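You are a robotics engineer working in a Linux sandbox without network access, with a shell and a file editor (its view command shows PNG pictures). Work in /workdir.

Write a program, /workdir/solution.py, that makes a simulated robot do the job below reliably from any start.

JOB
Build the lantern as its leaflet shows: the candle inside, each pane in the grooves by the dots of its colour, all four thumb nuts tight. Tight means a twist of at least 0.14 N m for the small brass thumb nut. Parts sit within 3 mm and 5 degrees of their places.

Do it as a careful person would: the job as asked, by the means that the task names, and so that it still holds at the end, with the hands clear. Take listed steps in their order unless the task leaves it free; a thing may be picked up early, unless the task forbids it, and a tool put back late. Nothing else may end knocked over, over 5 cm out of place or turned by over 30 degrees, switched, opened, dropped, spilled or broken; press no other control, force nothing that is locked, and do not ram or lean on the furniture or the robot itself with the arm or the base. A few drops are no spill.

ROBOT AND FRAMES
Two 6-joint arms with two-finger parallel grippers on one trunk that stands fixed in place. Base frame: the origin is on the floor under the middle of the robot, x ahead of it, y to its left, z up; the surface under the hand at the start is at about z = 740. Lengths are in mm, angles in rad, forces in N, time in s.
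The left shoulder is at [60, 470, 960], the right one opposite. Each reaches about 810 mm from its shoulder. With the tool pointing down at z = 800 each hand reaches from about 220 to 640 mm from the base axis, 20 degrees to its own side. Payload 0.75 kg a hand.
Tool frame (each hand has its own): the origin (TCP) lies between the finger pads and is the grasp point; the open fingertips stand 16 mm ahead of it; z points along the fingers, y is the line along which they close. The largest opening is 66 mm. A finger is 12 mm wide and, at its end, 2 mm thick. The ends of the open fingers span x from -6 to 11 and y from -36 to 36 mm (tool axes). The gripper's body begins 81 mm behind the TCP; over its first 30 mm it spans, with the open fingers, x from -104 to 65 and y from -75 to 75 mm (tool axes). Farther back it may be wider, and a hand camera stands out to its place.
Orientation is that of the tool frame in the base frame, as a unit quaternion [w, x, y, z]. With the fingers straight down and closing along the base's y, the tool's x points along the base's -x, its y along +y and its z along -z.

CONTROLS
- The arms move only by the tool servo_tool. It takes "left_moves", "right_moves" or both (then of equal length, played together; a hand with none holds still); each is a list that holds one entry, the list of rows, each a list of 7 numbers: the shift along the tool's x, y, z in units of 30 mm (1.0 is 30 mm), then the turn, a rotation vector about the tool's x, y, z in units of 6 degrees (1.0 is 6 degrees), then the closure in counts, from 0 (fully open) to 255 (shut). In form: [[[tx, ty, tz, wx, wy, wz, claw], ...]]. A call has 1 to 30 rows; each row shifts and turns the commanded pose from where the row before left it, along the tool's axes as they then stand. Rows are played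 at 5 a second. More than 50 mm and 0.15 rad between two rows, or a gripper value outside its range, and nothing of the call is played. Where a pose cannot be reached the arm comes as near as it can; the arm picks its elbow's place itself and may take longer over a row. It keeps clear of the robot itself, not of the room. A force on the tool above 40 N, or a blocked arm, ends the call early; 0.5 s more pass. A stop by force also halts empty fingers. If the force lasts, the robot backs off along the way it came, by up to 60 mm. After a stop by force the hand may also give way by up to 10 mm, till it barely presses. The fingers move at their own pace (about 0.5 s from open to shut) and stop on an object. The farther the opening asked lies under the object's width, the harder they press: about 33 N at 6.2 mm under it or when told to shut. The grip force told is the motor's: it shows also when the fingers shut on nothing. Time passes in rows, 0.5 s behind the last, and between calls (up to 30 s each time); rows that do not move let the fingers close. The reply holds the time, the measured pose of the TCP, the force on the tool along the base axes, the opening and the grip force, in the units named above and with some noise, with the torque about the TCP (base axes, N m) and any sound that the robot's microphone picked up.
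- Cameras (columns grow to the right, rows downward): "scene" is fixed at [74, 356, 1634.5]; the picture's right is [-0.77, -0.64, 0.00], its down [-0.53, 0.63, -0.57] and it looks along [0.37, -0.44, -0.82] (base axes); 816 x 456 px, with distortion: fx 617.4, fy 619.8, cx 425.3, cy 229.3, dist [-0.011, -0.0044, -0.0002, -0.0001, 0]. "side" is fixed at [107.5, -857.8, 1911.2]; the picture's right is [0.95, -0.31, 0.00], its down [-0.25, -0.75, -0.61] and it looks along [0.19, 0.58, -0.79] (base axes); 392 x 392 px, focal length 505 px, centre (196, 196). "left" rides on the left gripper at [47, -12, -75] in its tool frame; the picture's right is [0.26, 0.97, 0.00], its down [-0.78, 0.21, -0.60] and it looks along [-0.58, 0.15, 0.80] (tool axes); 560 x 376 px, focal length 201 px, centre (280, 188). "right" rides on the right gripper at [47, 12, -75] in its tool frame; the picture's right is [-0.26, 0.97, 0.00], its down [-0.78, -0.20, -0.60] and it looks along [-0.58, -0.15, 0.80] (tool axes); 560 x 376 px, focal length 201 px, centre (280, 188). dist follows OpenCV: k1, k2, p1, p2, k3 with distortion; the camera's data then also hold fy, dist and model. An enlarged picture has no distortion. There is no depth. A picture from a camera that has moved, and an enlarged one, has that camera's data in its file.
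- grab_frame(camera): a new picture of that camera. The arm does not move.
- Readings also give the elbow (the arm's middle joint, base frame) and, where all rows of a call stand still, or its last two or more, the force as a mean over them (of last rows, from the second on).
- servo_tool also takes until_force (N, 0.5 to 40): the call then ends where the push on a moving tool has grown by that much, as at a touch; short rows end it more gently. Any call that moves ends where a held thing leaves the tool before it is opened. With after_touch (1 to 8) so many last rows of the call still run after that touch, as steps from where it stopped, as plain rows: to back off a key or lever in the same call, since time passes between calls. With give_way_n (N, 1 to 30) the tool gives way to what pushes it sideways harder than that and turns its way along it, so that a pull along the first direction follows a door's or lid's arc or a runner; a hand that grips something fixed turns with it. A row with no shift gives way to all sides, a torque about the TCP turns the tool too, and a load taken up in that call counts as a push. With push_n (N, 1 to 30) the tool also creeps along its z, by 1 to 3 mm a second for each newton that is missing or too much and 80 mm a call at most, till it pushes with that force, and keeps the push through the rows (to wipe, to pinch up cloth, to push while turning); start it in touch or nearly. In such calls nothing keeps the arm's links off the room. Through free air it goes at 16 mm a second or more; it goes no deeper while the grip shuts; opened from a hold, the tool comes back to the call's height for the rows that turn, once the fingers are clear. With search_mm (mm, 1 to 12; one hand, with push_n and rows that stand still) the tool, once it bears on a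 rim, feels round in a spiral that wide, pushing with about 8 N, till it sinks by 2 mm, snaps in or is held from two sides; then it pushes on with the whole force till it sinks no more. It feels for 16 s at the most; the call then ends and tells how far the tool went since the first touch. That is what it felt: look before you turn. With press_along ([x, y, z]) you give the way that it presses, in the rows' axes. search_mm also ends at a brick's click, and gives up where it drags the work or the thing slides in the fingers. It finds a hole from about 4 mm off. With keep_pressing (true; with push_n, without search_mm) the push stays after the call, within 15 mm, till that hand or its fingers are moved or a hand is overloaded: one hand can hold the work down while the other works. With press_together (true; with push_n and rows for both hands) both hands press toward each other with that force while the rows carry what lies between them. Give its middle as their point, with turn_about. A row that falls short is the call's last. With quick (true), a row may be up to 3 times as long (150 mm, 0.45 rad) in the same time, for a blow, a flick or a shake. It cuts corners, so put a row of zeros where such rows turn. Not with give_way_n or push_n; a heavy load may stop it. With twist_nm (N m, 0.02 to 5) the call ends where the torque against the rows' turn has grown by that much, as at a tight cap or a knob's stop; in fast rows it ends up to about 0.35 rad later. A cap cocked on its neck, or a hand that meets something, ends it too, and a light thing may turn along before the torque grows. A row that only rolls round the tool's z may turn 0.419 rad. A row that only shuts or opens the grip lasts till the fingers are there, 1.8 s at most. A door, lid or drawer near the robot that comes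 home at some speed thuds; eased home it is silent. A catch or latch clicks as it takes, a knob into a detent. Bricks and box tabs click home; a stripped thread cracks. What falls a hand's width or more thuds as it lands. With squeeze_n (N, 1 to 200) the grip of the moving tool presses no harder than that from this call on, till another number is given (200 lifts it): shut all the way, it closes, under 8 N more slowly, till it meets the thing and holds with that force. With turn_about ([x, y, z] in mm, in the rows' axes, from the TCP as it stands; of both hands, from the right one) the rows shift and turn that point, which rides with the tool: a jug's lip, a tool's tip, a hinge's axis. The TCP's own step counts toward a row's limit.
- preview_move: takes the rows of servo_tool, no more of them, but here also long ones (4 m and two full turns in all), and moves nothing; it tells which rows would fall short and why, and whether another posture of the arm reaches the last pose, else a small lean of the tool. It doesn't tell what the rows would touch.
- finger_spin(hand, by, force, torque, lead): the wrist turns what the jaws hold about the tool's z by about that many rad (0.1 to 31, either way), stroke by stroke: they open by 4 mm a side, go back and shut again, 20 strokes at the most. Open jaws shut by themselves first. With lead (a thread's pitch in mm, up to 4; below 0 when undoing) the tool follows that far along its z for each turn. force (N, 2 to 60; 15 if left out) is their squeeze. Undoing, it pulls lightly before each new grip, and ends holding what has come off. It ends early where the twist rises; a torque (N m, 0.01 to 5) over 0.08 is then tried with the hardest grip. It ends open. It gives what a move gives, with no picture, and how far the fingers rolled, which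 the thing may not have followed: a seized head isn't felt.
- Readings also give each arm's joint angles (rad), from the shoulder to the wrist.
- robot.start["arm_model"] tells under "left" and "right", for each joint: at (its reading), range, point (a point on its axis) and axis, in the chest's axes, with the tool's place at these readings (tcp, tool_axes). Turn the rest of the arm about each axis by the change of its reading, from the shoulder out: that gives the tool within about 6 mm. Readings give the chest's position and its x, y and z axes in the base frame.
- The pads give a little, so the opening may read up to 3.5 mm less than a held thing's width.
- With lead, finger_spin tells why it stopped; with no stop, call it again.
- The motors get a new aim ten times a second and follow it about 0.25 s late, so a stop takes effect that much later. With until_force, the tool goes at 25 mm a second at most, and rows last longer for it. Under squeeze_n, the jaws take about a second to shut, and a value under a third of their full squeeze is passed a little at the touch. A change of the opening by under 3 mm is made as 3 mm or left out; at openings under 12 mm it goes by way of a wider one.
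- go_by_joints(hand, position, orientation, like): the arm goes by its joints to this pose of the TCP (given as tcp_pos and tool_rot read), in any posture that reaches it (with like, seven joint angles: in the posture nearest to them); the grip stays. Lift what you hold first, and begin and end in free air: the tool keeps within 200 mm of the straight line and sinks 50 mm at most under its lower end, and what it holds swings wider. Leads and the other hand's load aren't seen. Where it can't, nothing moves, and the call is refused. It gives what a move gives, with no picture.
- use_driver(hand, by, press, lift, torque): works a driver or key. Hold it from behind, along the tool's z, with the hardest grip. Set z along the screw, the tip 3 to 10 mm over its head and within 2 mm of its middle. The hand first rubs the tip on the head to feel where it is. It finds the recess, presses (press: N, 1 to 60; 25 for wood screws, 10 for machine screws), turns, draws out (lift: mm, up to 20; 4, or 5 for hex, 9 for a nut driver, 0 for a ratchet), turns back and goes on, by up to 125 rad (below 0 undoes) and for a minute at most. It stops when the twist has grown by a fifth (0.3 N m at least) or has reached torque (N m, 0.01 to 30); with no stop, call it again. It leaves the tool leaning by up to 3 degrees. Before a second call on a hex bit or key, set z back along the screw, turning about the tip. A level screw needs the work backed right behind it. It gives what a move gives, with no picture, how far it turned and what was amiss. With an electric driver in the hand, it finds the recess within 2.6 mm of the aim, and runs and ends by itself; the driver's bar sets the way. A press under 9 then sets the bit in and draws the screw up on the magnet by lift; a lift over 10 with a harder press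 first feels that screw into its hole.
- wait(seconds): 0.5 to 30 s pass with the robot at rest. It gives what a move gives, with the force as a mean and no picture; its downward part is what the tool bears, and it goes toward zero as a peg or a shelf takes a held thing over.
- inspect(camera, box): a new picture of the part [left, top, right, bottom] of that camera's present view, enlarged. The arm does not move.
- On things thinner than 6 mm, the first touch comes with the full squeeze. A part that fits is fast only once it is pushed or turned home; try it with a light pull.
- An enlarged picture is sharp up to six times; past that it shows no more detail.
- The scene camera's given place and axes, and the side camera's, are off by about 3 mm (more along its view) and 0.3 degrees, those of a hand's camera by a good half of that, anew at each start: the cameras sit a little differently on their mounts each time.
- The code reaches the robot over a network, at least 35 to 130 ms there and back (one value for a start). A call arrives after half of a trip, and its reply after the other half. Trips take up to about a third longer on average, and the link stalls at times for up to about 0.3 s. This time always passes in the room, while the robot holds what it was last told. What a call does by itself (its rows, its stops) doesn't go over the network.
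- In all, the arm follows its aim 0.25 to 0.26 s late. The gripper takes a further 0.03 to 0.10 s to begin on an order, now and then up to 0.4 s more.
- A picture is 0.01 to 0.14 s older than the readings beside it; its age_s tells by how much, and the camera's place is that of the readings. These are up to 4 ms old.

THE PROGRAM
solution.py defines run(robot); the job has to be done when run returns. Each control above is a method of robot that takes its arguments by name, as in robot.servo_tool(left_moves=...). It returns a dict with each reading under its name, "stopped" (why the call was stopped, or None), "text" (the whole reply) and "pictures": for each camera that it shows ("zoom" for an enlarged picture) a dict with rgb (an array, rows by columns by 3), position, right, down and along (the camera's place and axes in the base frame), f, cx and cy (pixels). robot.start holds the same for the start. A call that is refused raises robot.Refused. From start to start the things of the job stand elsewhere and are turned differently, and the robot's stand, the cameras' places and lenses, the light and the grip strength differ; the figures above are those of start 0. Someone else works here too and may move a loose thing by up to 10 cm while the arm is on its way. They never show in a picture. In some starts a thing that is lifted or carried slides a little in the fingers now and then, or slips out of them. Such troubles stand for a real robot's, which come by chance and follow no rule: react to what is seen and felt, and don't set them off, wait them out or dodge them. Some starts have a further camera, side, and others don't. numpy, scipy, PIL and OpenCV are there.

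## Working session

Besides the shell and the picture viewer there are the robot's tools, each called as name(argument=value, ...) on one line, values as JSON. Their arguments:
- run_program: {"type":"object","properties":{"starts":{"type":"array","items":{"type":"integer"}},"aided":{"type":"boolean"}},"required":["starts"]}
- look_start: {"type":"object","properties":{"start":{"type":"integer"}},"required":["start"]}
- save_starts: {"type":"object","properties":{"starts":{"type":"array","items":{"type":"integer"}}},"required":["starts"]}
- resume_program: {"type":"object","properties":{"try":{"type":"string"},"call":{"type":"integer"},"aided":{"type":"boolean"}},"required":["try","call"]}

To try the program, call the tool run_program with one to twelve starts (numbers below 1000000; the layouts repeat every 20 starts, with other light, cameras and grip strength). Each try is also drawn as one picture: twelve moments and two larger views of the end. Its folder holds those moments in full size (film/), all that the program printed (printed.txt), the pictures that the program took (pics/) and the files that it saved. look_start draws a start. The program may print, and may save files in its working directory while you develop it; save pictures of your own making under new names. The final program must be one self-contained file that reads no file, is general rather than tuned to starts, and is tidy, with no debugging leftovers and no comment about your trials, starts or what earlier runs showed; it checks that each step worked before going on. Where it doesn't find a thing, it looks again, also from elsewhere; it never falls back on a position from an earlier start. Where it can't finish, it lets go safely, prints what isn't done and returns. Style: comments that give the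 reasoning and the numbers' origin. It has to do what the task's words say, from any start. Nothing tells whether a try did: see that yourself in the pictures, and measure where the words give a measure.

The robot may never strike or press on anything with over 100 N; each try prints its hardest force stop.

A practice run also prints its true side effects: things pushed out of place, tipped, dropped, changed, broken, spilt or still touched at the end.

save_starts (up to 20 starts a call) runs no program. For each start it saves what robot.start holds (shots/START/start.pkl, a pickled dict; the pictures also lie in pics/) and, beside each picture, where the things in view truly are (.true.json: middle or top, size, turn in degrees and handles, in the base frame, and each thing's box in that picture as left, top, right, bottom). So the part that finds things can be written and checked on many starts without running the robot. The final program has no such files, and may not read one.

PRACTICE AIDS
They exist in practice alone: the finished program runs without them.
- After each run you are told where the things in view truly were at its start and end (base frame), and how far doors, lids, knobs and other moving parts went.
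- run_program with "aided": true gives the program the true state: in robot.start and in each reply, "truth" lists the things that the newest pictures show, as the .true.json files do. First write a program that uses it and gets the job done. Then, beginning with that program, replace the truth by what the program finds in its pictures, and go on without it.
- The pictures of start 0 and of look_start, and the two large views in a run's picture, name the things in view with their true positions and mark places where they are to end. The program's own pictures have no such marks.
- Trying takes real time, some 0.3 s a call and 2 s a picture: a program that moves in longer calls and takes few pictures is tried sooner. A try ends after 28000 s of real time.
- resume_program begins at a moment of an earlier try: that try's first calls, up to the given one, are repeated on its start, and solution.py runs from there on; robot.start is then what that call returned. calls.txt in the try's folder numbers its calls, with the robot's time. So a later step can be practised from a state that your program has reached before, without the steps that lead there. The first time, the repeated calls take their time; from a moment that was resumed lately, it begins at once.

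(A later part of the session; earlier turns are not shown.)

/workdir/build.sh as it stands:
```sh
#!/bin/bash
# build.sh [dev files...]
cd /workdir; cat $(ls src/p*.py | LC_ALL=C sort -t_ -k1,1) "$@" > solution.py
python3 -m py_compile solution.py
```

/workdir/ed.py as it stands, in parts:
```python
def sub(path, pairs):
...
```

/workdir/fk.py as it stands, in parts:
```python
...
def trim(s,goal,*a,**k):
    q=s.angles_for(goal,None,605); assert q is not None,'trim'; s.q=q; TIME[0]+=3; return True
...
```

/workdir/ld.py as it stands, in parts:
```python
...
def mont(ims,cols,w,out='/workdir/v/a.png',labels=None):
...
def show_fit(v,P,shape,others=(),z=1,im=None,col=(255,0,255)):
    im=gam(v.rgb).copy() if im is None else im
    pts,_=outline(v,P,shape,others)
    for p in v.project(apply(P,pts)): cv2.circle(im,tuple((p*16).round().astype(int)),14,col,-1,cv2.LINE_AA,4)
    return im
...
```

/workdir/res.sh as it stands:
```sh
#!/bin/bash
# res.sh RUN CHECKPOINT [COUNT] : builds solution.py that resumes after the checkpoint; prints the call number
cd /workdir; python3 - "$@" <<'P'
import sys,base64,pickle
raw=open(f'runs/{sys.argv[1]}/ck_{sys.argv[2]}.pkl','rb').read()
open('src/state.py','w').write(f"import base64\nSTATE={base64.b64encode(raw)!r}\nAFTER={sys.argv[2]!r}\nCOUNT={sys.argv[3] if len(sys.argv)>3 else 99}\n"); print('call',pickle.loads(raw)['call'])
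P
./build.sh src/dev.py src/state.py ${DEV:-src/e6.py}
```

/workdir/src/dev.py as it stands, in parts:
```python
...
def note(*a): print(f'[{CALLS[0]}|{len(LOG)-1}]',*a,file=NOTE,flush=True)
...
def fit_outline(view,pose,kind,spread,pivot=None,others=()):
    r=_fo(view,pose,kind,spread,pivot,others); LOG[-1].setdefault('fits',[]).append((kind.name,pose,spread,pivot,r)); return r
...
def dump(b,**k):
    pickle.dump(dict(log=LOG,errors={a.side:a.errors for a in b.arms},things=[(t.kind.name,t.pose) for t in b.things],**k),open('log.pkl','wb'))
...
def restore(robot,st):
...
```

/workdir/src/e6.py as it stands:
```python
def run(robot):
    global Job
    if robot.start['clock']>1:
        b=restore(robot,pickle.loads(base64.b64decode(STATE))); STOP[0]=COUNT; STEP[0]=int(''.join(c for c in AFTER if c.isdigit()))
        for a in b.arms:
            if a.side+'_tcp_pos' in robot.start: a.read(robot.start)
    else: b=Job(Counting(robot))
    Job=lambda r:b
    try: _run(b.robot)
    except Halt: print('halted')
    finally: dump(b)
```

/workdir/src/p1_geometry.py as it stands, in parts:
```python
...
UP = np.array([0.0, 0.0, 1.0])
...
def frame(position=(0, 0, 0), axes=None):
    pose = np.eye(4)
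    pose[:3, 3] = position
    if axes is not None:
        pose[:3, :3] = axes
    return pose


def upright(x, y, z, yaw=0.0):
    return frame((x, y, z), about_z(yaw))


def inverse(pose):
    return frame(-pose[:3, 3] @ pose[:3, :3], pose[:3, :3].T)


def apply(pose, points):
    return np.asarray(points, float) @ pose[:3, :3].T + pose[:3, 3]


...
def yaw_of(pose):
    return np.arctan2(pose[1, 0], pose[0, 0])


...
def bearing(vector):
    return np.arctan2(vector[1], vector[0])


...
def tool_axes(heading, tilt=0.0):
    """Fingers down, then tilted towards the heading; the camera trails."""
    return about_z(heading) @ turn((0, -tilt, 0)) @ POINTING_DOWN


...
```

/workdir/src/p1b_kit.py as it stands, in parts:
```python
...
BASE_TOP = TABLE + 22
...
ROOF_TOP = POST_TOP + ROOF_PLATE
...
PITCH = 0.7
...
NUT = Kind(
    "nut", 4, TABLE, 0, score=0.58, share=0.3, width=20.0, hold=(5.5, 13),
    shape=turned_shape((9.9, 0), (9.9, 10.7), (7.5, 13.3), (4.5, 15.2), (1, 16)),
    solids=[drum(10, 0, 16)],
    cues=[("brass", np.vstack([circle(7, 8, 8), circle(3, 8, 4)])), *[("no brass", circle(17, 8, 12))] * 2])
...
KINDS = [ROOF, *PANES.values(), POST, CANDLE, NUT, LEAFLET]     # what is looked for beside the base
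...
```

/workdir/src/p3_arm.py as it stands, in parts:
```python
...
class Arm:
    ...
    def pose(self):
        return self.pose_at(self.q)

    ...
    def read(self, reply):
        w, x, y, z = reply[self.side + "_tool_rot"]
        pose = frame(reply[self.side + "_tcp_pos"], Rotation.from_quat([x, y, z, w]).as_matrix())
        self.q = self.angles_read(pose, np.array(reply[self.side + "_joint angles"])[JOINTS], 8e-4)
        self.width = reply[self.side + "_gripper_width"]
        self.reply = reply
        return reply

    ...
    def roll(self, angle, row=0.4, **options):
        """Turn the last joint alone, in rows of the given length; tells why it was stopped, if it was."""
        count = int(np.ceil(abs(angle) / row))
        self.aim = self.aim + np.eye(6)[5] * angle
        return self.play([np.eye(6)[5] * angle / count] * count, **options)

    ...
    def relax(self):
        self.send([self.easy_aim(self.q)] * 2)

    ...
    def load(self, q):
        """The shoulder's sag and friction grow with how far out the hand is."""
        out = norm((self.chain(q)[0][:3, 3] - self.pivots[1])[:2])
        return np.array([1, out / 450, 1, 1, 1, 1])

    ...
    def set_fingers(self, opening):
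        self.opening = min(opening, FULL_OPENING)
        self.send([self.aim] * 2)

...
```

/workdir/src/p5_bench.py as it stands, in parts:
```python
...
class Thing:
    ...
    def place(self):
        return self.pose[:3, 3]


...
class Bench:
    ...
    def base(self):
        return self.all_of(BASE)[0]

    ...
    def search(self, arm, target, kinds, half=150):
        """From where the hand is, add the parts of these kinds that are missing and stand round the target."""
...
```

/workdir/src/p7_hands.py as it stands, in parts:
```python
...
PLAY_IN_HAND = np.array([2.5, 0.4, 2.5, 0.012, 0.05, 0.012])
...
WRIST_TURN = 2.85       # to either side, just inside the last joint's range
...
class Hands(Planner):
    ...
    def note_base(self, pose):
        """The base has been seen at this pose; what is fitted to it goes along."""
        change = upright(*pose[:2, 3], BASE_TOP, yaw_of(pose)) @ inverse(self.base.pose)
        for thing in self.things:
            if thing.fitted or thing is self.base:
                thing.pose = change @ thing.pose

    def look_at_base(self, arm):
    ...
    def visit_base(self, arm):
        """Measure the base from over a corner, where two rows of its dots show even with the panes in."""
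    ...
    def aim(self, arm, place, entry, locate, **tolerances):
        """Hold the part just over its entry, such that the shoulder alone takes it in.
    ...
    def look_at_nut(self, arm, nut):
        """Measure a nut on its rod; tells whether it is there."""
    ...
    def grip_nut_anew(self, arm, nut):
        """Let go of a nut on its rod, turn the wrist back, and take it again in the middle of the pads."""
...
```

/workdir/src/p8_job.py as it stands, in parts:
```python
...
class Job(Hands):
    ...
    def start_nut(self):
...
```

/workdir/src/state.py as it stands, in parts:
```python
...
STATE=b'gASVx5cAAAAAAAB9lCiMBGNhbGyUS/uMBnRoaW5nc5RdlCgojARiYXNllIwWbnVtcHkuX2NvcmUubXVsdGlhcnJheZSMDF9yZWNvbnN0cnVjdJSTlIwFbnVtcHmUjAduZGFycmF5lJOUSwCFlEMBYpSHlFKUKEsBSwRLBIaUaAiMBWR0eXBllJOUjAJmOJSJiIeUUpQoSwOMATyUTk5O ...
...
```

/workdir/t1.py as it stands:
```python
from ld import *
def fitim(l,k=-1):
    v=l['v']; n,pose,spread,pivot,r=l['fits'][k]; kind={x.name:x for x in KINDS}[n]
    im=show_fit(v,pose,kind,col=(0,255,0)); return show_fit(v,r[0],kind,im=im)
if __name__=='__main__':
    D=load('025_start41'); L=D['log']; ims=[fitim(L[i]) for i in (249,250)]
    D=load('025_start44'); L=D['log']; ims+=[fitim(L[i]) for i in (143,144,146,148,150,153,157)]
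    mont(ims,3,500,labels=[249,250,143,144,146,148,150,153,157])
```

```bash
cd /workdir && sed -n 436,450p runs/025_start46/note.txt | cut -c1-170; echo; sed -n 388,405p runs/025_start47/note.txt | cut -c1-170; echo;  sed -n 150,166p runs/025_start47/note.txt | cut -c1-170
```

```text
[1002|243] look_at_fitted nut off [ 0.2  0.3 -0.3] 0.72
[1003|243] grip_nut_anew [ 350.3 -162.8  875.7] in hand [-0.2 -0.5 18.5] w 18.7 [0.72]
[1008|243] twist 0.146 w 18.7 grip 22.0
[1011|244] look_at_fitted nut off [-1.  -0.7 -0.3] 0.73
[1012|244] grip_nut_anew [ 349.4 -163.5  875.4] in hand [-1.9 -0.5 18.8] w 18.7 [0.73]
[1017|244] twist 0.157 w 18.7 grip 22.4
[1020|245] look_at_fitted nut off [0.1 0.1 0.4] 0.62
[1021|245] grip_nut_anew [ 349.5 -163.4  875.7] in hand [-1.9 -0.5 18.7] w 18.7 [0.62]
[1026|245] twist 0.126 w 18.7 grip 21.8
[1029|246] look_at_fitted nut off [ 0.1  0.2 -0. ] 0.70
[1030|246] grip_nut_anew [ 349.5 -163.3  875.7] in hand [-1.4 -0.6 18.6] w 18.7 [0.7]
[1031|246] !! servo_tool ['stopped in row 6 (right hand): the torque grew by the amount asked; the commanded pose is now the measured one']
[1034|247] look_at_fitted nut off [ 2.5 -0.5 -3. ] 0.52
[1049|247] trim [-9.9  7.2 -9.7 -0.   1.4 -0.8] -> [-0.3 -0.5 -1.3 -0.  -0.1 -0.1] 14 False
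[1051|247] TROUBLE 16nut Trouble('the fingers missed the nut on its rod') advance set_nut screw_down grip_nut_anew

[837|229] height_over 6.0 off [-0.8  0.   6.  -0.3  0.9  0.1] F [-2.4, -2.6, 6.8]
[839|230] look_at_roof [ 410.9 -147.2  764.4    0.3    0.3  -71.2] [18]
[840|231] look_at_load nut at [-1.1 -1.1 16.1] foot [-1.1 -1.1 21.6] lean [-0.3  0.3] w 18.7 [0.7]
[843|231] trim [-0.7  2.  -0.8  0.2 -0.2  0. ] -> [-0.1 -0.   0.1 -0.1  0.2 -0.2] 2 True
[844|232] look_at_roof [ 409.9 -146.6  768.     0.7    0.8  -71. ] [13, 0, 0, 0, 0, 13, 13, 0, 0, 0, 0, 0, 0, 0, 0, 0, 0, 0, 0]
[845|233] look_at_load nut at [-0.5 -1.2 14.6] foot [-0.5 -1.2 20.1] lean [-0.3  0.3] w 18.7 [0.73]
[848|233] trim [-0.4 -1.2 -4.8 -0.1  0.6  0.1] -> [ 0.3  0.2 -0.6  0.5  0.3  0.3] 3 True
[848|233] height_over 5.3 off [-2.   3.1  5.1 -0.2  0.7 -0.3] F [-0.4, 0.6, -0.3]
[849|233] height_over 4.8 off [-2.   3.   4.6 -0.2  0.8 -0.3] F [-4.8, -4.7, 6.2]
[854|234] look_at_fitted nut off [-6.2 -4.  -0.7] 0.45
[856|234] grip_nut_anew [ 345.8 -123.5  880.7] in hand [ 1.7 -0.2 12.4] w 18.5 [0.45]
[857|234] !! servo_tool ['stopped in row 5 (right hand): the torque grew by the amount asked; the commanded pose is now the measured one']
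[860|235] look_at_fitted nut off [-8.2  1.4 -2.2] 0.57
[863|235] trim [-1.  -2.8  1.2 -0.4 -0.6 -0. ] -> [ 0.4  0.2 -1.   0.9 -1.1 -0.6] 3 True
[865|235] grip_nut_anew [ 337.6 -122.1  878.3] in hand [ 0.1 -0.3 18.1] w 18.7 [0.57]
[869|236] look_at_fitted nut off [1.7 1.  1. ] 0.31
[870|237] look_at_fitted nut off [1.7 1.  1.3] 0.30
[870|237] TROUBLE 18nut Trouble("the nut doesn't show on its rod") advance set_nut screw_down grip_nut_anew

[368|124] look_at_base [ 411.9 -148.4  762.    -0.    -0.   -73.6] [107]
[369|125] look_at_load post at [-0.3 -0.8  0.6] foot [ 0.2 -0.1 78.6] lean [-0.4 -0.5] w 17.1 [0.76]
[371|125] trim [ 2.3 -0.  -7.8  0.7 -0.7 -0.9] -> [-0.6 -0.4 -1.4  0.  -0.2  0.3] 2 True
[372|126] look_at_base [ 412.3 -148.1  761.8    0.    -0.1  -73.6] [109]
[373|127] look_at_load post at [-0.3 -0.8  0.6] foot [ 0.2 -0.1 78.6] lean [-0.4 -0.5] w 17.1 [0.79]
[375|127] trim [-0.1 -0.4 -1.7  0.1 -0.1  0.2] -> [-0.7  0.2  0.3  0.1 -0.4 -0.2] 2 True
[375|127] height_over 130.7 off [  0.   -1.6 130.7  -0.4  -0.4   0.2] F [0.1, 1.9, -1.7]
[376|127] height_over 114.6 off [ -0.4  -0.2 114.6   1.4   0.4   0.2] F [-4.3, -3.1, 0.8]
[377|127] trim [-0.6  0.1  1.9 -0.2 -0.1  0.4] -> [-0.6  0.1  1.9 -0.2 -0.1  0.4] 0 True
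[377|127] height_over 10.1 off [ 0.  -0.6 10.1  0.  -0.2 -0.4] F [2.9, 1.9, 4.7]
[378|127] height_over 2.6 off [-0.  -1.1  2.6 -0.2 -0.2 -0.2] F [1.6, 2.1, 13.7]
[379|127] height_over 2.6 off [-0.1 -1.3  2.6 -0.2 -0.3 -0.2] F [-4.2, -4.1, 10.8]
[380|127] height_over 2.6 off [-0.  -1.5  2.6 -0.3 -0.3 -0.2] F [-0.2, -0.6, 20.0]
[381|127] TROUBLE 8post Trouble('the post stands 3 mm too high') advance set_post set_in
[385|128] look_at_base [ 411.9 -148.2  762.1   -0.1   -0.   -73.7] [112]
[387|129] look_at_base [ 412.1 -148.1  762.     0.    -0.1  -73.7] [108]
[388|130] look_at_load post at [-0.6 -0.8  3.4] foot [ 0.6 -0.2 81.4] lean [-0.9 -0.4] w 17.1 [0.83]
```

```bash
cd /workdir && cat ed.py && cat > t2.py <<'E'
from ed import sub
sub('p7_hands.py',[('''        change = upright(*pose[:2, 3], BASE_TOP, yaw_of(pose)) @ inverse(self.base.pose)
        for thing in self.things:
            if thing.fitted or thing is self.base:
                thing.pose = change @ thing.pose
''','''        before, self.base.pose = self.base.pose, upright(*pose[:2, 3], BASE_TOP, yaw_of(pose))
        for thing in self.things:
            if thing.fitted:
                thing.pose = self.base.pose @ inverse(before) @ thing.pose
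''')])
E
python3 t2.py; cat src/e7.py; ls runs/025_start46/*.pkl runs/025_start47/ck*roof*; grep "checkpoint.*roof" runs/025_start4[567]/note.txt; python3 -c "
import json,glob
print(json.load(open(glob.glob('shots/3/pics/000_scene.true.json')[0]))['things'][-3:])" | cut -c1-900
```

```text
def sub(path, pairs):
    path='/workdir/src/'+path; s=open(path).read()
    for a,b in pairs:
        if isinstance(a,tuple):
            i=s.index(a[0]); j=s.index(a[1],i) if a[1] else len(s); s=s[:i]+b+s[j:]
        else:
            assert a in s,(path,a); s=s.replace(a,b)
    open(path,'w').write(s)
def probe(b,arm,start,way,n=28,step=5):
    last=arm.chain(arm.aim)[0]; rows=[]
    for P in [raised(start,0)]+[frame(np.array(way)*step*k)@start for k in range(1,n+1)]:
        s=inverse(last)@P; last=P; rows.append([*map(float,s[:3,3]/30),*map(float,turn_vector(s)/np.radians(6)),0.])
    r=b.robot.preview_move(**{arm.side+'_moves':[rows]}); note('probe',rel(start),way,r['text'][:420])
def roll(arm,angle,step=0.4):
    n=int(np.ceil(abs(angle)/step)); c=float(np.clip(255*(1-arm.opening/66),0,255))
    r=arm.read(arm.robot.servo_tool(right_moves=[[[0,0,0,0,0,float(angle/n/np.radians(6)),c]]*n]))
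    arm.aim=arm.aim+np.eye(6)[5]*angle; return r
def st(b,arm,seated,tag):
    r=arm.reply; tz=np.array(r['right_ft_torque'])@arm.pose[:3,2]
    note(tag,f"q5 {arm.q[5]:.3f} lag {1e3*(arm.aim[5]-arm.q[5]):.0f} Tz {tz:.2f} F {r['right_ft_force']} w {arm.width} g {r['right_grip_force']} tcp {apply(inverse(seated),arm.pose[:3,3]).round(1)} lean {np.degrees(np.arccos(-arm.pose[2,2])):.1f}")
def nut_truth(b):
    note('   truth',[(t['centre'],t['yaw']) for t in b.robot.truth if ('nut' in t['name'] and t['centre'][2]>800) or 'base' in t['name']])
def exp_nut(b,squeeze):
    arm=b.right
    free=[rod for rod in RODS if all(norm((p.place-apply(b.base.pose,rod))[:2])>9 for p in b.all_of(NUT) if p.fitted)]
    rod=free[0]
    if b.all_of(ROOF)[0].fitted: b.visit_base(arm); b.all_of(ROOF)[0].pose=b.base.pose@upright(0,0,114)
    nut=b.take_small(NUT); top=POST_LENGTH-POST_POCKET+ROOF_PLATE
    places=[upright(*rod[:2],top,bearing(rod)+yaw) for yaw in(1.2,-1.2)]; entry=ROD_TOP-2-BASE_TOP-top
    place=b.places_for(arm,places,entry)
    seated=b.enter(arm,place,7,b.look_at_roof,4,across=0.7,lean_deg=0.8,yaw_deg=9); arm.relax(); st(b,arm,seated,'stands')
    at=arm.pose@nut.held; total=0
    def regrip():
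        nonlocal at
        arm.set_fingers(32); arm.roll(-2.85-arm.aim[5])
        at=upright(*at[:2,3],seated[2,3]+max(4-total/6.28*0.7,0))
        v=arm.look(apply(at,NUT.shape),2); at,share=fit_outline(v,at,NUT,(2,2,0.5,0,0,0)); note('nut',apply(inverse(seated),at[:3,3]).round(1),round(share,2)); nut_truth(b)
        goal=frame((*at[:2,3],seated[2,3]+18.5),tool_axes(bearing(arm.pose[:3,1])-np.pi/2))
        m=arm.miss(goal,np.zeros(3))
        if norm(m[:2])>1.5 or abs(m[2])>1.6:
            arm.trim(goal,across=0.8,height=1.0,lean_deg=1.5,yaw_deg=9); arm.relax()
        arm.set_fingers(0); st(b,arm,seated,'shut')
        assert arm.width>17
    for k in range(12):
        q0=arm.q[5]; stop=arm.roll(2.85-arm.aim[5],squeeze,twist_nm=0.08); total+=arm.q[5]-q0
        st(b,arm,seated,f'stroke {k} {total:.1f}')
        regrip()
        if stop and total>30: break
    for i in range(3 if squeeze>.35 else 1):
        for j in range(4):
            arm.roll(0.12); st(b,arm,seated,f'more'); arm.look(apply(seated,NUT.shape),2); nut_truth(b)
        regrip()
    note([t for t in b.robot.truth if 'nut' in t['name'] and t['centre'][2]>800][:1])
    arm.set_fingers(32)
    nut.pose,nut.held,nut.fitted=b.base.pose@place,None,True
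    b.let_go(arm,NUT)
def run(robot):
    b=restore(robot,pickle.loads(base64.b64decode(STATE)))
    for a in b.arms: a.read(robot.start)
    def short():
        a=b.right; b.travel(a,frame((300,-330,900),tool_axes(0))); note('lag',a.q-a.aim)
        for x in (130,130,300):
            a.send([a.angles_for(frame((x,-300,830),tool_axes(0)),1)]); note(a.reply['text'],rel(a.pose),a.q-a.aim)
    stages(b,[('roof',b.set_roof),('nut0',lambda:exp_nut(b,0.4)),('nut1',lambda:exp_nut(b,0.3))])
runs/025_start46/ck_10blue.pkl
runs/025_start46/ck_11yellow.pkl
runs/025_start46/ck_12red.pkl
runs/025_start46/ck_13roof.pkl
runs/025_start46/ck_14nut.pkl
runs/025_start46/ck_15nut.pkl
runs/025_start46/ck_1cal.pkl
runs/025_start46/ck_2survey.pkl
runs/025_start46/ck_3tow.pkl
runs/025_start46/ck_4candle.pkl
runs/025_start46/ck_5post.pkl
runs/025_start46/ck_6post.pkl
runs/025_start46/ck_7post.pkl
runs/025_start46/ck_8post.pkl
runs/025_start46/ck_9green.pkl
runs/025_start46/log.pkl
runs/025_start47/ck_15roof.pkl
runs/025_start45/note.txt:[486|156] == checkpoint 13roof clock 715.3
runs/025_start46/note.txt:[519|164] == checkpoint 13roof clock 775.5
runs/025_start47/note.txt:[609|177] == checkpoint 15roof clock 940.9
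[{'name': 'small brass thumb nut', 'centre': [508.0, -124.0, 748.0], 'size': [20.0, 20.0, 16.0], 'yaw': -59.0, 'tilt': 0, 'foot_top_z': [740.0, 756.0], 'box': [428, 213, 438, 225]}, {'name': 'small brass thumb nut', 'centre': [387.0, -80.0, 748.0], 'size': [20.0, 20.0, 16.0], 'yaw': 14.0, 'tilt': 0, 'foot_top_z': [740.0, 756.0], 'box': [453, 255, 465, 267]}, {'name': 'pane holder', 'centre': [386.0, 281.0, 753.0], 'size': [200.0, 100.0, 26.0], 'yaw': -95.0, 'tilt': 0, 'foot_top_z': [740.0, 766.0], 'box': [213, 313, 351, 421]}]
```

```bash
cd /workdir && cat > src/e8.py <<'E'
def ty(b):
    n=[t for t in b.robot.truth if 'nut' in t['name'] and t['centre'][2]>800]
    base=[t for t in b.robot.truth if 'roof' in t['name']]
    return [t['yaw'] for t in n],[t['yaw'] for t in base]
def st(b,arm,tag):
    r=arm.reply; tz=-arm.pose[:3,2]@r['right_ft_torque']; F=arm.pose[:3,:3].T@r['right_ft_force']
    note('X',tag,f"q5 {arm.q[5]:.3f} lag {1e3*(arm.aim[5]-arm.q[5]):.0f} Tz {tz:.2f} F {F.round(1)} w {arm.width} g {r['right_grip_force']} tcp {arm.pose[:3,3].round(1)}",ty(b))
def regrip(b,arm,nut,q6,height=18.5):
    arm.set_fingers(NUT.width+12); arm.roll(q6-arm.aim[5]); b.look_at_nut(arm,nut)
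    goal=frame((*nut.place[:2],ROOF_TOP+height),tool_axes(bearing(arm.pose[:3,1])-np.pi/2))
    arm.trim(goal,across=0.6,height=0.7,lean_deg=1.5,yaw_deg=9); arm.relax(); arm.set_fingers(0)
    st(b,arm,f'regrip {apply(inverse(arm.pose),nut.place).round(1)}')
def run(robot):
    b=restore(robot,pickle.loads(base64.b64decode(STATE))); arm=b.right
    for a in b.arms: a.read(robot.start)
    try:
        b.visit_base(arm); nut=b.start_nut(); total=0
        for k in range(12):
            q0=arm.q[5]; stop=arm.roll(WRIST_TURN-arm.aim[5],twist_nm=0.05); total+=arm.q[5]-q0
            st(b,arm,f'stroke {total:.1f} {bool(stop)}')
            nut.pose[2,3]=max(nut.place[2]-PITCH*(arm.q[5]-q0)/6.28,ROOF_TOP)
            b.grip_nut_anew(arm,nut)
            if stop and total>30: break
        regrip(b,arm,nut,0); arm.roll(-0.9); st(b,arm,'back'); regrip(b,arm,nut,0)
        for k in range(22): arm.roll(0.06); st(b,arm,'slow')
        for trial in range(12):
            regrip(b,arm,nut,(0,-2,1.5)[trial//4],(18.5,17)[trial%2]); arm.roll(-0.8,row=0.2); st(b,arm,'back'); arm.roll(0.35,row=0.2)
            arm.roll(0.8,row=(0.4,0.08)[trial//2%2]); st(b,arm,f'style {trial//2%2}')
            arm.read(b.robot.wait(seconds=0.5)); st(b,arm,'wait')
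        note(arm.reply['text'])
    finally: dump(b)
E
DEV=src/e8.py ./res.sh 025_start46 13roof
```

```text
call 519
```

resume_program(try="025_start46", call=519, aided=true)

```text
start 46: the program ran to its end; ended at 1181 s after 353 calls; force stops 0; side effects: lantern nut3 is still touched; picture: runs/026_start46/film.png
truly, at the start (base frame, mm): weighted lantern base middle [390.0, -27.0, 812.0], turned 52.0 degrees; grooved post middle [488.0, -239.0, 800.0], turned -89.0 degrees; grooved post middle [489.0, -291.0, 800.0], turned -89.0 degrees; grooved post middle [490.0, -343.0, 800.0], turned -89.0 degrees; grooved post middle [490.0, -395.0, 800.0], turned -89.0 degrees; red pane middle [459.0, 238.0, 798.0], turned -22.0 degrees; yellow pane middle [478.0, 284.0, 798.0], turned -22.0 degrees; blue pane middle [422.0, 145.0, 798.0], turned -22.0 degrees; green pane middle [441.0, 191.0, 798.0], turned -22.0 degrees; battery candle middle [321.0, 133.0, 761.0], turned 59.0 degrees; lantern roof middle [342.0, -427.0, 759.0], turned 103.0 degrees; small brass thumb nut middle [295.0, -170.0, 748.0], turned -29.0 degrees; small brass thumb nut middle [396.0, -227.0, 748.0], turned -52.0 degrees; small brass thumb nut middle [466.0, -179.0, 748.0], turned 19.0 degrees; small brass thumb nut middle [309.0, -295.0, 748.0], turned -93.0 degrees; pane holder middle [450.0, 215.0, 753.0], turned -112.0 degrees
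truly, at the end (base frame, mm): weighted lantern base middle [324.0, -109.0, 812.0], turned -19.0 degrees; grooved post middle [264.0, -138.0, 812.0], turned -17.0 degrees; grooved post middle [353.0, -168.0, 812.0], turned -109.0 degrees; grooved post middle [295.0, -49.0, 812.0], turned -107.0 degrees; grooved post middle [384.0, -80.0, 812.0], turned -111.0 degrees; red pane middle [308.0, -153.0, 814.0], turned 161.0 degrees; yellow pane middle [368.0, -123.0, 814.0], turned -109.0 degrees; blue pane middle [340.0, -64.0, 814.0], turned -19.0 degrees; green pane middle [280.0, -93.0, 814.0], turned 70.0 degrees; battery candle middle [324.0, -108.0, 779.0], turned -27.0 degrees; lantern roof middle [324.0, -109.0, 885.0], turned 161.0 degrees; small brass thumb nut middle [280.0, -236.0, 748.0], turned -49.0 degrees; small brass thumb nut middle [396.0, -227.0, 748.0], turned -52.0 degrees; small brass thumb nut middle [466.0, -179.0, 748.0], turned 19.0 degrees; small brass thumb nut middle [384.0, -80.0, 884.0], turned -25.0 degrees; leaflet middle [646.0, -40.0, 873.0], turned -90.0 degrees
```

```bash
cd /workdir && grep "] X " runs/026_start46/note.txt | sed 's/^\[[0-9|]*\] X //; s/ w [0-9.]* g/ g/' | cut -c1-150
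```

```text
stroke 3.6 False q5 2.831 lag 19 Tz 0.06 F [6.7 3.4 0.8] g 21.8 tcp [378.  -72.2 900.5] ([136.0], [163.0])
stroke 9.3 False q5 2.834 lag 16 Tz 0.04 F [1.7 1.4 0.3] g 22.2 tcp [377.6 -73.3 893.7] ([170.0], [163.0])
stroke 15.0 False q5 2.838 lag 12 Tz -0.00 F [-4.7 -1.1  0.4] g 21.9 tcp [378.7 -74.3 893.4] ([-155.0], [163.0])
stroke 20.7 False q5 2.839 lag 11 Tz 0.07 F [ 3.2  2.4 -0.3] g 21.9 tcp [379.1 -73.9 893.8] ([-121.0], [163.0])
stroke 26.4 False q5 2.841 lag 9 Tz 0.07 F [-2.6  0.5  0. ] g 21.5 tcp [378.  -73.4 894.5] ([-86.0], [164.0])
stroke 32.1 False q5 2.840 lag 10 Tz 0.03 F [3.4 3.1 0.7] g 22.6 tcp [379.9 -72.2 894.2] ([-52.0], [164.0])
stroke 37.7 False q5 2.827 lag 23 Tz 0.14 F [-1.   0.7  0.2] g 22.2 tcp [379.4 -72.8 894.6] ([-17.0], [164.0])
stroke 37.9 True q5 -2.734 lag 0 Tz -0.17 F [-4.7  1.2  0. ] g 21.6 tcp [379.7 -72.6 894.8] ([-20.0], [164.0])
regrip [ 0.1  0.6 19.7] q5 -0.037 lag 15 Tz 0.01 F [-9.9 -2.4  0.5] g 22.0 tcp [380.3 -72.4 895.6] ([-20.0], [164.0])
back q5 -0.928 lag 6 Tz -0.08 F [-1.6 -0.5  2. ] g 21.9 tcp [379.7 -71.3 895.8] ([13.0], [164.0])
regrip [ 0.5  0.3 19.7] q5 -0.050 lag 10 Tz -0.08 F [-7.8 -0.5  0.6] g 21.7 tcp [379.9 -72.2 895.6] ([14.0], [164.0])
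slow q5 -0.008 lag 28 Tz 0.06 F [-4.   0.3  0.2] g 22.4 tcp [379.9 -72.3 895.6] ([11.0], [164.0])
slow q5 0.052 lag 27 Tz 0.09 F [-5.   0.4  0.6] g 22.2 tcp [379.9 -72.3 895.6] ([8.0], [164.0])
slow q5 0.111 lag 29 Tz 0.04 F [-5.7 -0.4  1. ] g 21.8 tcp [379.9 -72.3 895.7] ([4.0], [164.0])
slow q5 0.177 lag 23 Tz 0.08 F [-6.   1.2  0.4] g 22.2 tcp [379.9 -72.4 895.7] ([1.0], [164.0])
slow q5 0.230 lag 30 Tz 0.08 F [-5.1 -0.4 -0.8] g 22.1 tcp [379.9 -72.4 895.7] ([-3.0], [164.0])
slow q5 0.290 lag 30 Tz 0.10 F [-3.4  1.2  1. ] g 21.6 tcp [379.9 -72.4 895.8] ([-6.0], [164.0])
slow q5 0.349 lag 31 Tz 0.13 F [-5.1  1.   0.2] g 21.4 tcp [379.9 -72.5 895.8] ([-9.0], [164.0])
slow q5 0.410 lag 30 Tz 0.14 F [-7.   2.6 -0.4] g 21.8 tcp [379.9 -72.5 895.8] ([-13.0], [164.0])
slow q5 0.472 lag 28 Tz 0.15 F [ 0.4 -1.   1.3] g 22.6 tcp [379.9 -72.6 895.9] ([-16.0], [164.0])
slow q5 0.529 lag 31 Tz 0.21 F [-5.6  2.8  1.1] g 21.8 tcp [379.9 -72.6 895.9] ([-19.0], [164.0])
slow q5 0.589 lag 31 Tz 0.18 F [ 0.  -1.6  1.5] g 21.8 tcp [380.  -72.7 895.9] ([-22.0], [164.0])
slow q5 0.652 lag 28 Tz 0.17 F [-8.4  5.8 -0.4] g 22.1 tcp [380.5 -72.9 896.1] ([-22.0], [164.0])
slow q5 0.711 lag 28 Tz 0.20 F [-12.4   9.    0.6] g 22.3 tcp [381.  -72.9 896. ] ([-22.0], [164.0])
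slow q5 0.771 lag 29 Tz 0.15 F [ 3.7 -4.5  2.9] g 22.0 tcp [380.8 -73.1 896.1] ([-23.0], [164.0])
slow q5 0.836 lag 24 Tz 0.13 F [-5.4  5.1  0.5] g 21.7 tcp [380.9 -73.2 896.3] ([-23.0], [164.0])
slow q5 0.888 lag 32 Tz 0.11 F [ 1.7 -3.1  1.8] g 22.6 tcp [380.9 -73.2 896.4] ([-23.0], [164.0])
slow q5 0.953 lag 27 Tz 0.21 F [-6.9  6.3 -1.1] g 21.8 tcp [381.1 -73.4 896.5] ([-23.0], [164.0])
slow q5 1.005 lag 35 Tz 0.18 F [ 1.8 -3.8  2. ] g 21.4 tcp [381.  -73.4 896.6] ([-23.0], [164.0])
slow q5 1.072 lag 28 Tz 0.15 F [-5.9  4.8  0.5] g 22.1 tcp [381.2 -73.5 896.7] ([-23.0], [164.0])
slow q5 1.132 lag 28 Tz 0.10 F [ 0.9 -3.9  1.3] g 21.8 tcp [381.2 -73.6 896.8] ([-23.0], [164.0])
slow q5 1.191 lag 29 Tz 0.12 F [-3.7  6.4  0.8] g 21.7 tcp [381.2 -73.6 896.9] ([-23.0], [164.0])
slow q5 1.251 lag 29 Tz 0.11 F [ 1.2 -3.1  1.9] g 22.0 tcp [381.  -73.6 897. ] ([-23.0], [164.0])
regrip [ 1.   0.6 20.7] q5 -0.004 lag 15 Tz 0.05 F [-9.6 -0.3  0.3] g 22.3 tcp [380.8 -72.8 896.3] ([-23.0], [164.0])
back q5 -0.791 lag 2 Tz -0.09 F [-4.9 -4.7  0.8] g 21.9 tcp [380.3 -72.6 896.4] ([2.0], [164.0])
style 0 q5 0.323 lag 38 Tz 0.12 F [-10.9   2.1   0.6] g 21.3 tcp [382.  -72.5 897.1] ([-24.0], [164.0])
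wait q5 0.336 lag 25 Tz 0.13 F [-8.2  2.1 -0.1] g 22.4 tcp [382.  -72.6 897.2] ([-24.0], [164.0])
regrip [ 0.4  0.  17.3] q5 -0.022 lag 19 Tz 0.07 F [-9.1 -0.4  0.3] g 21.7 tcp [380.8 -72.9 893.2] ([-24.0], [164.0])
back q5 -0.807 lag 4 Tz -0.05 F [2.3 3.  2.3] g 21.7 tcp [380.5 -73.2 893.4] ([3.0], [164.0])
style 0 q5 0.308 lag 39 Tz 0.14 F [-8.3  2.1 -0.4] g 21.8 tcp [381.  -73.4 893.7] ([-24.0], [164.0])
wait q5 0.318 lag 29 Tz 0.14 F [-9.1  2.5  0.5] g 22.3 tcp [381.  -73.5 893.7] ([-24.0], [164.0])
regrip [ 0.1  0.3 19.2] q5 -0.006 lag 16 Tz -0.03 F [-9.3 -0.7 -0. ] g 22.3 tcp [380.5 -73.7 895.1] ([-24.0], [164.0])
back q5 -0.792 lag 2 Tz -0.09 F [-2.4 -3.6  0.2] g 22.0 tcp [380.6 -73.7 895.3] ([2.0], [164.0])
style 1 q5 0.329 lag 31 Tz 0.16 F [-7.2  2.3  0.6] g 22.4 tcp [380.5 -73.3 895.9] ([-24.0], [163.0])
wait q5 0.331 lag 29 Tz 0.15 F [-7.6  2.4  0.2] g 21.6 tcp [380.5 -73.4 895.9] ([-24.0], [163.0])
regrip [ 0.9  0.1 18.6] q5 -0.002 lag 18 Tz 0.01 F [-4.  -0.5  0.5] g 21.4 tcp [381.  -73.1 894. ] ([-24.0], [163.0])
back q5 -0.791 lag 7 Tz -0.11 F [2.5 3.3 1.2] g 22.0 tcp [380.5 -72.9 894.3] ([2.0], [164.0])
style 1 q5 0.337 lag 29 Tz 0.17 F [-11.2   2.   -0.1] g 22.1 tcp [382.4 -73.7 894.8] ([-25.0], [163.0])
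wait q5 0.340 lag 26 Tz 0.18 F [-11.3   1.9  -0.3] g 21.8 tcp [382.4 -73.8 894.8] ([-26.0], [163.0])
regrip [-0.8  0.5 19.5] q5 -2.007 lag 15 Tz -0.00 F [ 3.  -4.6 -0.6] g 21.7 tcp [381.3 -73.2 894.9] ([-25.0], [164.0])
back q5 -2.789 lag -3 Tz -0.15 F [ 7.3 -2.   1.6] g 22.2 tcp [381.4 -73.5 894.9] ([-24.0], [164.0])
style 0 q5 -1.682 lag 40 Tz 0.17 F [-1.6  5.6  1. ] g 22.1 tcp [381.3 -73.2 895.2] ([-25.0], [164.0])
wait q5 -1.669 lag 27 Tz 0.11 F [-0.3  5.1  1.5] g 21.4 tcp [381.1 -73.1 895.2] ([-25.0], [163.0])
regrip [-0.8 -0.3 18.5] q5 -2.005 lag 13 Tz -0.01 F [ 0.1 -1.3  0.8] g 22.5 tcp [381.1 -73.6 893.4] ([-25.0], [163.0])
back q5 -2.790 lag -2 Tz -0.19 F [ 1.3 -0.2 -0.6] g 22.0 tcp [381.2 -73.9 893.6] ([-24.0], [164.0])
style 0 q5 -1.680 lag 38 Tz 0.16 F [ 1.5 -9.1 -0.2] g 22.1 tcp [379.6 -72.4 893.7] ([-25.0], [163.0])
wait q5 -1.664 lag 21 Tz 0.09 F [ 1.7 -7.7  0.3] g 22.1 tcp [379.8 -72.6 893.7] ([-25.0], [163.0])
regrip [-0.3 -0.6 20.4] q5 -2.012 lag 14 Tz -0.03 F [ 3.2 -5.2  0.2] g 21.9 tcp [380.8 -73.9 895.3] ([-25.0], [163.0])
back q5 -2.796 lag -3 Tz -0.13 F [ 6.4 -2.3 -0.2] g 21.5 tcp [381.8 -73.9 895.4] ([-19.0], [163.0])
style 1 q5 -1.683 lag 35 Tz 0.17 F [ 0.8 -5.   0.7] g 21.9 tcp [381.4 -73.5 895.9] ([-24.0], [163.0])
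wait q5 -1.676 lag 28 Tz 0.11 F [ 1.4 -3.8  0.2] g 22.3 tcp [381.4 -73.6 896. ] ([-24.0], [163.0])
regrip [ 0.3 -0.5 19.4] q5 -2.007 lag 15 Tz -0.02 F [ 2.7 -4.7  0.3] g 22.2 tcp [380.  -74.  894.2] ([-24.0], [163.0])
back q5 -2.792 lag 0 Tz -0.13 F [ 4.5 -1.4  0.4] g 22.1 tcp [381.  -75.  894.3] ([-17.0], [163.0])
style 1 q5 -1.677 lag 36 Tz 0.23 F [  1.6 -11.1   1. ] g 21.8 tcp [378.9 -73.2 895. ] ([-24.0], [163.0])
wait q5 -1.671 lag 29 Tz 0.11 F [  1.3 -10.5   0.7] g 22.9 tcp [379.  -73.4 895. ] ([-24.0], [163.0])
regrip [ 0.1  0.  19.9] q5 1.473 lag 17 Tz 0.02 F [  1.8 -10.2   2.8] g 21.8 tcp [382.5 -75.8 895.5] ([-25.0], [162.0])
back q5 0.687 lag 3 Tz -0.07 F [-3.3  2.6  0.2] g 22.4 tcp [382.5 -74.9 895.7] ([7.0], [163.0])
style 0 q5 1.800 lag 41 Tz 0.15 F [-0.  -3.2  0. ] g 21.8 tcp [382.8 -75.2 896. ] ([-25.0], [163.0])
wait q5 1.813 lag 27 Tz 0.09 F [-0.2 -2.1  1.6] g 21.4 tcp [382.7 -75.3 896.1] ([-25.0], [163.0])
regrip [ 0.2 -0.2 18.7] q5 1.492 lag 22 Tz -0.03 F [ 0.6 -2.1  0.6] g 21.5 tcp [382.3 -75.6 894.1] ([-25.0], [163.0])
back q5 0.708 lag 5 Tz -0.09 F [-5.6  4.1  0.1] g 22.2 tcp [382.4 -75.2 894.2] ([6.0], [163.0])
style 0 q5 1.823 lag 40 Tz 0.14 F [ 1.7  7.2 -0.6] g 22.3 tcp [381.5 -74.2 894.3] ([-25.0], [162.0])
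wait q5 1.840 lag 23 Tz 0.06 F [2.1 5.  0.6] g 21.9 tcp [381.6 -74.3 894.4] ([-26.0], [162.0])
regrip [-0.1 -0.1 18.9] q5 1.483 lag 17 Tz -0.03 F [ 0.6 -4.8  1.1] g 22.0 tcp [383.7 -77.3 894.7] ([-26.0], [161.0])
back q5 0.691 lag 9 Tz -0.09 F [ 4.8 -2.7  1. ] g 22.8 tcp [383.8 -77.3 894.8] ([7.0], [162.0])
style 1 q5 1.820 lag 30 Tz 0.08 F [1.6 4.4 0. ] g 21.7 tcp [382.7 -75.9 895.2] ([-26.0], [161.0])
wait q5 1.829 lag 21 Tz 0.00 F [-0.3 -3.3  1.1] g 21.9 tcp [382.7 -75.8 895.3] ([-26.0], [161.0])
regrip [-0.9 -1.8 18.2] q5 1.493 lag 21 Tz 0.04 F [-0.4  6.   0.1] g 22.5 tcp [385.1 -77.3 894.3] ([-25.0], [161.0])
back q5 0.702 lag 12 Tz -0.08 F [-0.5  2.1  0.5] g 21.8 tcp [384.8 -77.4 894.4] ([7.0], [162.0])
style 1 q5 1.840 lag 24 Tz 0.09 F [2.7 6.8 0.4] g 21.7 tcp [384.8 -76.  895. ] ([-25.0], [161.0])
wait q5 1.842 lag 22 Tz 0.02 F [ 1.6  7.  -0.8] g 22.2 tcp [384.8 -76.  895. ] ([-25.0], [161.0])
```

```bash
cd /workdir && cat > t2.py <<'E'
import re,glob,sys,numpy as np,collections
np.set_printoptions(precision=2,suppress=True,linewidth=200)
pat=sys.argv[1]
ent=collections.defaultdict(list); sh=collections.defaultdict(list); fit=collections.defaultdict(list)
for f in sorted(glob.glob(f'runs/{pat}/note.txt')):
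    L=open(f).read().split('\n'); kind=None
    for i,l in enumerate(L):
        m=re.search(r'look_at_load (.*?) at \[(.*?)\].*lean \[(.*?)\].*\[(.*?)\]$',l)
        if m:
            kind=m[1]; at=np.array(m[2].split(),float); lean=np.array(m[3].split(),float)
            sh[kind+(' tilted' if abs(lean[0])>8 else '')].append(float(m[4].split(',')[-1]))
        m=re.search(r'look_at_fitted (.*?) off \[(.*?)\] (.*)',l)
        if m and m[1]!='nut': fit[m[1].split()[-1]].append((*map(float,m[2].split()),float(m[3])))
        if 'height_over' in l and 'height_over' in L[i-1] and 'trim' in L[i-2]:
            a,b=[np.array(re.search(r'off \[(.*?)\]',x)[1].split(),float) for x in (L[i-1],l)]
            if a[2]-b[2]>0 and (kind in('nut','candle','roof') or a[2]>50): ent[kind.split()[-1]].append((f[-11:-9],a[:3],b[:3],at))
for k,v in sh.items(): print(k,len(v),np.percentile(v,[0,5,25,50,100]))
for k,v in fit.items(): v=np.array(v); print('fitted',k,len(v),'absmax',abs(v[:,:3]).max(0),'sd',v[:,:3].std(0),'share',np.sort(v[:,3])[:6],np.median(v[:,3]))
for e in ent['nut']: print(*e)
for k,v in ent.items():
    b=np.array([e[2] for e in v]); print(k,len(v),'mean',b.mean(0),'sd',b.std(0),'z',np.sort(b[:,2])[::-1][:8])
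E
cp t2.py stat.py.txt; mv t2.py st1.py; rm stat.py.txt; python3 st1.py '025*'
```

```text
candle tilted 10 [0.87 0.87 0.87 0.94 0.97]
candle 38 [0.97 0.98 0.99 1.   1.  ]
post 98 [0.63 0.71 0.74 0.77 0.85]
green pane tilted 16 [0.72 0.77 0.81 0.85 0.96]
green pane 30 [0.74 0.74 0.82 0.86 0.95]
blue pane tilted 16 [0.63 0.69 0.81 0.85 0.96]
blue pane 24 [0.78 0.79 0.82 0.89 0.95]
yellow pane tilted 28 [0.45 0.49 0.56 0.86 0.97]
yellow pane 32 [0.49 0.52 0.61 0.84 0.95]
red pane tilted 25 [0.64 0.67 0.75 0.85 0.96]
red pane 21 [0.67 0.69 0.74 0.85 0.93]
roof 20 [ 0.  0.  0.  0. 17.]
nut 114 [0.58 0.67 0.74 0.8  0.93]
nut tilted 25 [0.65 0.66 0.71 0.81 0.97]
fitted candle 8 absmax [0.9 0.8 0.3] sd [0.51 0.52 0.12] share [0.79 0.94 0.96 0.97 0.97 0.98] 0.97
fitted post 32 absmax [0.7 2.  1.2] sd [0.41 0.6  0.45] share [0.59 0.65 0.67 0.68 0.68 0.7 ] 0.765
fitted pane 30 absmax [ 6.8  2.  13.7] sd [1.83 0.91 3.78] share [0.57 0.6  0.61 0.71 0.75 0.76] 0.89
40 [ 0.3  0.1 13.9] [ 1.  -0.1  3.4] [-1.  -1.  13.6]
40 [ 0.4 -0.4 15.2] [-0.3 -0.1  6.3] [-0.7 -1.  16.5]
40 [ 0.8  0.7 14.8] [1.  1.5 6.9] [-0.6 -0.9 16.1]
40 [ 0.1 -1.2 14. ] [-0.  -0.9  5.6] [-0.8 -1.  16.7]
40 [ 1.4  0.1 13.1] [ 0.5 -1.5  3.1] [-0.6 -0.9 16.4]
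41 [ 0.6 -0.2 14. ] [-0.8 -1.6  4. ] [-0.3 -0.3 13.1]
41 [ 1.2  0.5 14.8] [ 0.6 -0.8  4.2] [ 0.2 -0.4 12.6]
41 [ 0.5  0.6 14.2] [ 0.1 -0.6  4.7] [-0.5 -0.1 11.6]
42 [-0.  -0.5 14.5] [-0.2 -0.6  3.5] [-0.4  0.2 14.6]
42 [ 1.   0.2 14.2] [0.4 0.  3.6] [-1.1  0.3 13. ]
42 [ 0.6 -0.7 13. ] [0.3 0.4 3.6] [-0.5  0.1 13.9]
42 [-0.6 -1.4 13.2] [-0.1  0.7  4.1] [ 0.1  0.3 13.6]
43 [ 0.6 -0.5 13.5] [ 0.5 -0.1  4.7] [-2.2 -0.3 14.2]
43 [ 1.   0.2 14.2] [0.1 0.2 3.9] [-1.3 -0.5 14. ]
43 [ 0.7  0.5 14.1] [0.4 0.  6.1] [-0.5 -0.3 14. ]
43 [ 1.4  1.6 14.6] [ 0.5 -0.5  4.5] [-0.5 -0.4 14.1]
43 [-0.1 -0.8 14.1] [ 0.5 -0.2  3.9] [-0.9 -0.4 13. ]
45 [ 0.4 -1.  12.6] [ 0.3 -0.7  7. ] [-1.7  0.1 13.7]
45 [ 0.5  0.3 15.3] [0.2 0.7 6.3] [-1.8 -0.  13.9]
45 [ 0.  -2.4 13.6] [ 0.  -2.3  7.5] [-1.6  0.  13.7]
45 [ 1.3 -0.3 14.5] [1.4 0.3 3.9] [-1.8 -0.  13.9]
46 [ 1.1 -0.5 15.1] [0.4 0.1 4.9] [-1.6 -0.3 17.7]
46 [ 1.2  0.7 13.8] [ 0.7 -0.7  3. ] [ 0.1 -0.4 14.5]
46 [ 0.4  0.7 13.7] [ 0.5 -0.9  4.3] [-0.7 -0.2 13.8]
47 [ 0.   1.1 14. ] [-0. -0.  6.] [-1.7 -1.  13.4]
47 [ 0.1  1.4 13.6] [0.4 0.8 3.6] [-2.  -1.  13.5]
47 [ 0.8  0.3 15.2] [0.7 0.1 7. ] [-0.6 -1.  13.8]
47 [ 1.2  1.2 14.3] [1.2 2.  6.8] [-1.2 -0.9 14.9]
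47 [ 1.  -1.6 14.7] [ 0.9 -1.2  4.6] [-0.6 -1.  13.7]
47 [-0.1  0.1 12.7] [-0.8  0.   6. ] [-0.9 -1.1 15.5]
47 [-2.   3.1  5.1] [-2.   3.   4.6] [-0.5 -1.2 14.6]
candle 12 mean [-0.47  0.18  0.94] sd [0.69 0.86 1.22] z [4.3 2.  1.6 1.6 0.6 0.5 0.5 0.3]
post 33 mean [ -0.44  -0.12 116.  ] sd [0.87 0.92 1.35] z [118.4 118.3 118.  117.5 117.4 117.2 117.1 117. ]
pane 37 mean [ 0.25  0.12 96.04] sd [1.29 1.59 3.57] z [105.1 104.1 102.9 102.6 102.2 101.6  98.7  97.9]
roof 7 mean [-0.31  0.39  8.17] sd [0.45 0.42 1.56] z [10.2  9.9  9.   8.3  7.3  7.   5.5]
nut 31 mean [ 0.27 -0.1   4.89] sd [0.64 1.03 1.31] z [7.5 7.  7.  6.9 6.8 6.3 6.3 6.1]
```

```bash
cd /workdir && cat > t2.py <<'E'
from t1 import *
import time
D=load('025_start44'); L=D['log']; ims=[]
KN={x.name:x for x in KINDS}
for i in (144,146,148,150,153,157):
    l=L[i]; v=l['v']; n,pose,spread,pivot,r=l['fits'][0]; kind=KN[n]
    res=[]
    for slack in (1,2.5,5):
        t=time.time(); P,s=fit_outline(v,pose,kind,PLAY_IN_HAND*[slack,1,slack,1,slack,1],pivot)
        h=inverse(v.tool)@P; res.append((s,P)); print(i,slack,round(s,2),apply(h,UP*93).round(1),np.degrees(np.arctan2(h[:2,2],-h[2,2])).round(1),round(time.time()-t,2))
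    ims.append(show_fit(v,max(res,key=lambda r:r[0])[1],kind))
bad=[]
for s in range(40,48):
    D=load(f'025_start{s}')
    for i,l in enumerate(D['log']):
        for n,pose,spread,pivot,r in l.get('fits',[]):
            if 'pane' in n and len(spread)==6 and spread[0]==0.7 and (r[1]<0.72 or abs(r[0][2,3]-pose[2,3])>4): bad.append(fitim(l)); print(s,i,n,r[1],(r[0]-pose)[:3,3])
mont(ims+bad[:6],4,400)
E
python3 t2.py
```

```text
144 1 0.54 [10.5  0.5  4.4] [1.6 0.7] 0.2
144 2.5 0.68 [ 4.   0.  11.3] [-5.6  0.6] 0.13
144 5 0.92 [ 6.8 -0.2 16.5] [-15.8   0.7] 0.13
146 1 0.59 [9.1 0.7 5.4] [0.  0.4] 0.12
146 2.5 0.66 [5.5 0.6 7.7] [-4.4  0.4] 0.12
146 5 0.74 [ 7.3  0.3 11.6] [-11.5   0.3] 0.12
148 1 0.61 [8.8 1.2 5.7] [-1.1 -2.7] 0.12
148 2.5 0.62 [5.8 1.2 8. ] [-8.  -2.6] 0.12
148 5 0.7 [6.7 1.2 9.5] [-12.7  -2.6] 0.13
150 1 0.52 [10.   1.4  6. ] [-1.7 -3.8] 0.15
150 2.5 0.58 [6.  1.8 7.4] [-10.   -6.2] 0.16
150 5 0.43 [5.2 1.3 7.6] [-5.9 -3.7] 0.15
153 1 0.31 [ 6.1  0.9 -0.4] [-3.6 -3.8] 0.14
153 2.5 0.22 [ 7.7  1.1 -0. ] [-8.  -3.5] 0.13
153 5 0.27 [-7.3  1.8 17.9] [ 4.5 -3.7] 0.13
157 1 0.61 [ 9.5 -0.7 -3.4] [3.  2.9] 0.14
157 2.5 0.61 [ 8.1 -0.4 -4.9] [2.8 2.9] 0.14
157 5 0.74 [ 8.7 -0.6  4.5] [-4.1  3.6] 0.14
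40 119 green pane 0.9186991869918699 [ 0.32 -0.11  7.04]
40 129 blue pane 0.911504424778761 [ 0.25  0.29 11.02]
40 139 yellow pane 0.904 [-0.08  0.49 10.01]
40 161 red pane 0.7522935779816514 [0.24 0.16 9.08]
41 125 green pane 0.9349593495934959 [-0.26 -0.35  8.78]
41 135 blue pane 0.9098360655737705 [-1.06  0.35  7.9 ]
41 145 yellow pane 0.9173553719008265 [ 0.97  1.57 12.51]
41 155 red pane 0.8114754098360656 [ 0.28 -0.44  4.94]
42 139 green pane 0.9032258064516129 [2.83 0.57 9.04]
42 149 blue pane 0.9105691056910569 [ 0.   -0.23  7.99]
42 159 yellow pane 0.5725806451612904 [0.34 0.17 4.65]
42 173 red pane 0.8861788617886179 [ 0.53  0.06 10.84]
43 121 green pane 0.8870967741935484 [0.26 1.51 8.99]
43 131 blue pane 0.6018518518518519 [-0.49  0.04  0.83]
43 141 yellow pane 0.9741379310344828 [ 0.04 -0.02  7.88]
43 151 red pane 0.8888888888888888 [0.06 0.11 8.43]
44 129 green pane 0.7090909090909091 [-0.21 -0.74 -3.76]
44 139 blue pane 0.6126126126126126 [ 0.21 -0.06 -0.36]
45 115 green pane 0.9016393442622951 [ 0.39 -2.39  6.22]
45 125 blue pane 0.8870967741935484 [0.34 1.93 9.95]
45 135 yellow pane 0.8951612903225806 [ 1.99 -0.57 10.14]
45 151 red pane 0.8947368421052632 [-0.03  0.03  9.1 ]
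46 129 green pane 0.9274193548387096 [ 0.25 -0.38  7.87]
46 139 blue pane 0.8898305084745762 [ 0.6   1.8  10.67]
46 149 yellow pane 0.9112903225806451 [0.32 0.03 9.13]
46 159 red pane 0.904 [ 2.42 -0.23  8.51]
47 143 green pane 0.7571428571428571 [-6.37 -1.14 11.5 ]
47 153 blue pane 0.8188405797101449 [-1.07  6.82 11.69]
47 163 yellow pane 0.847457627118644 [ 0.36 -1.61 13.73]
47 173 red pane 0.8360655737704918 [-0.33 -0.03 12.69]
```

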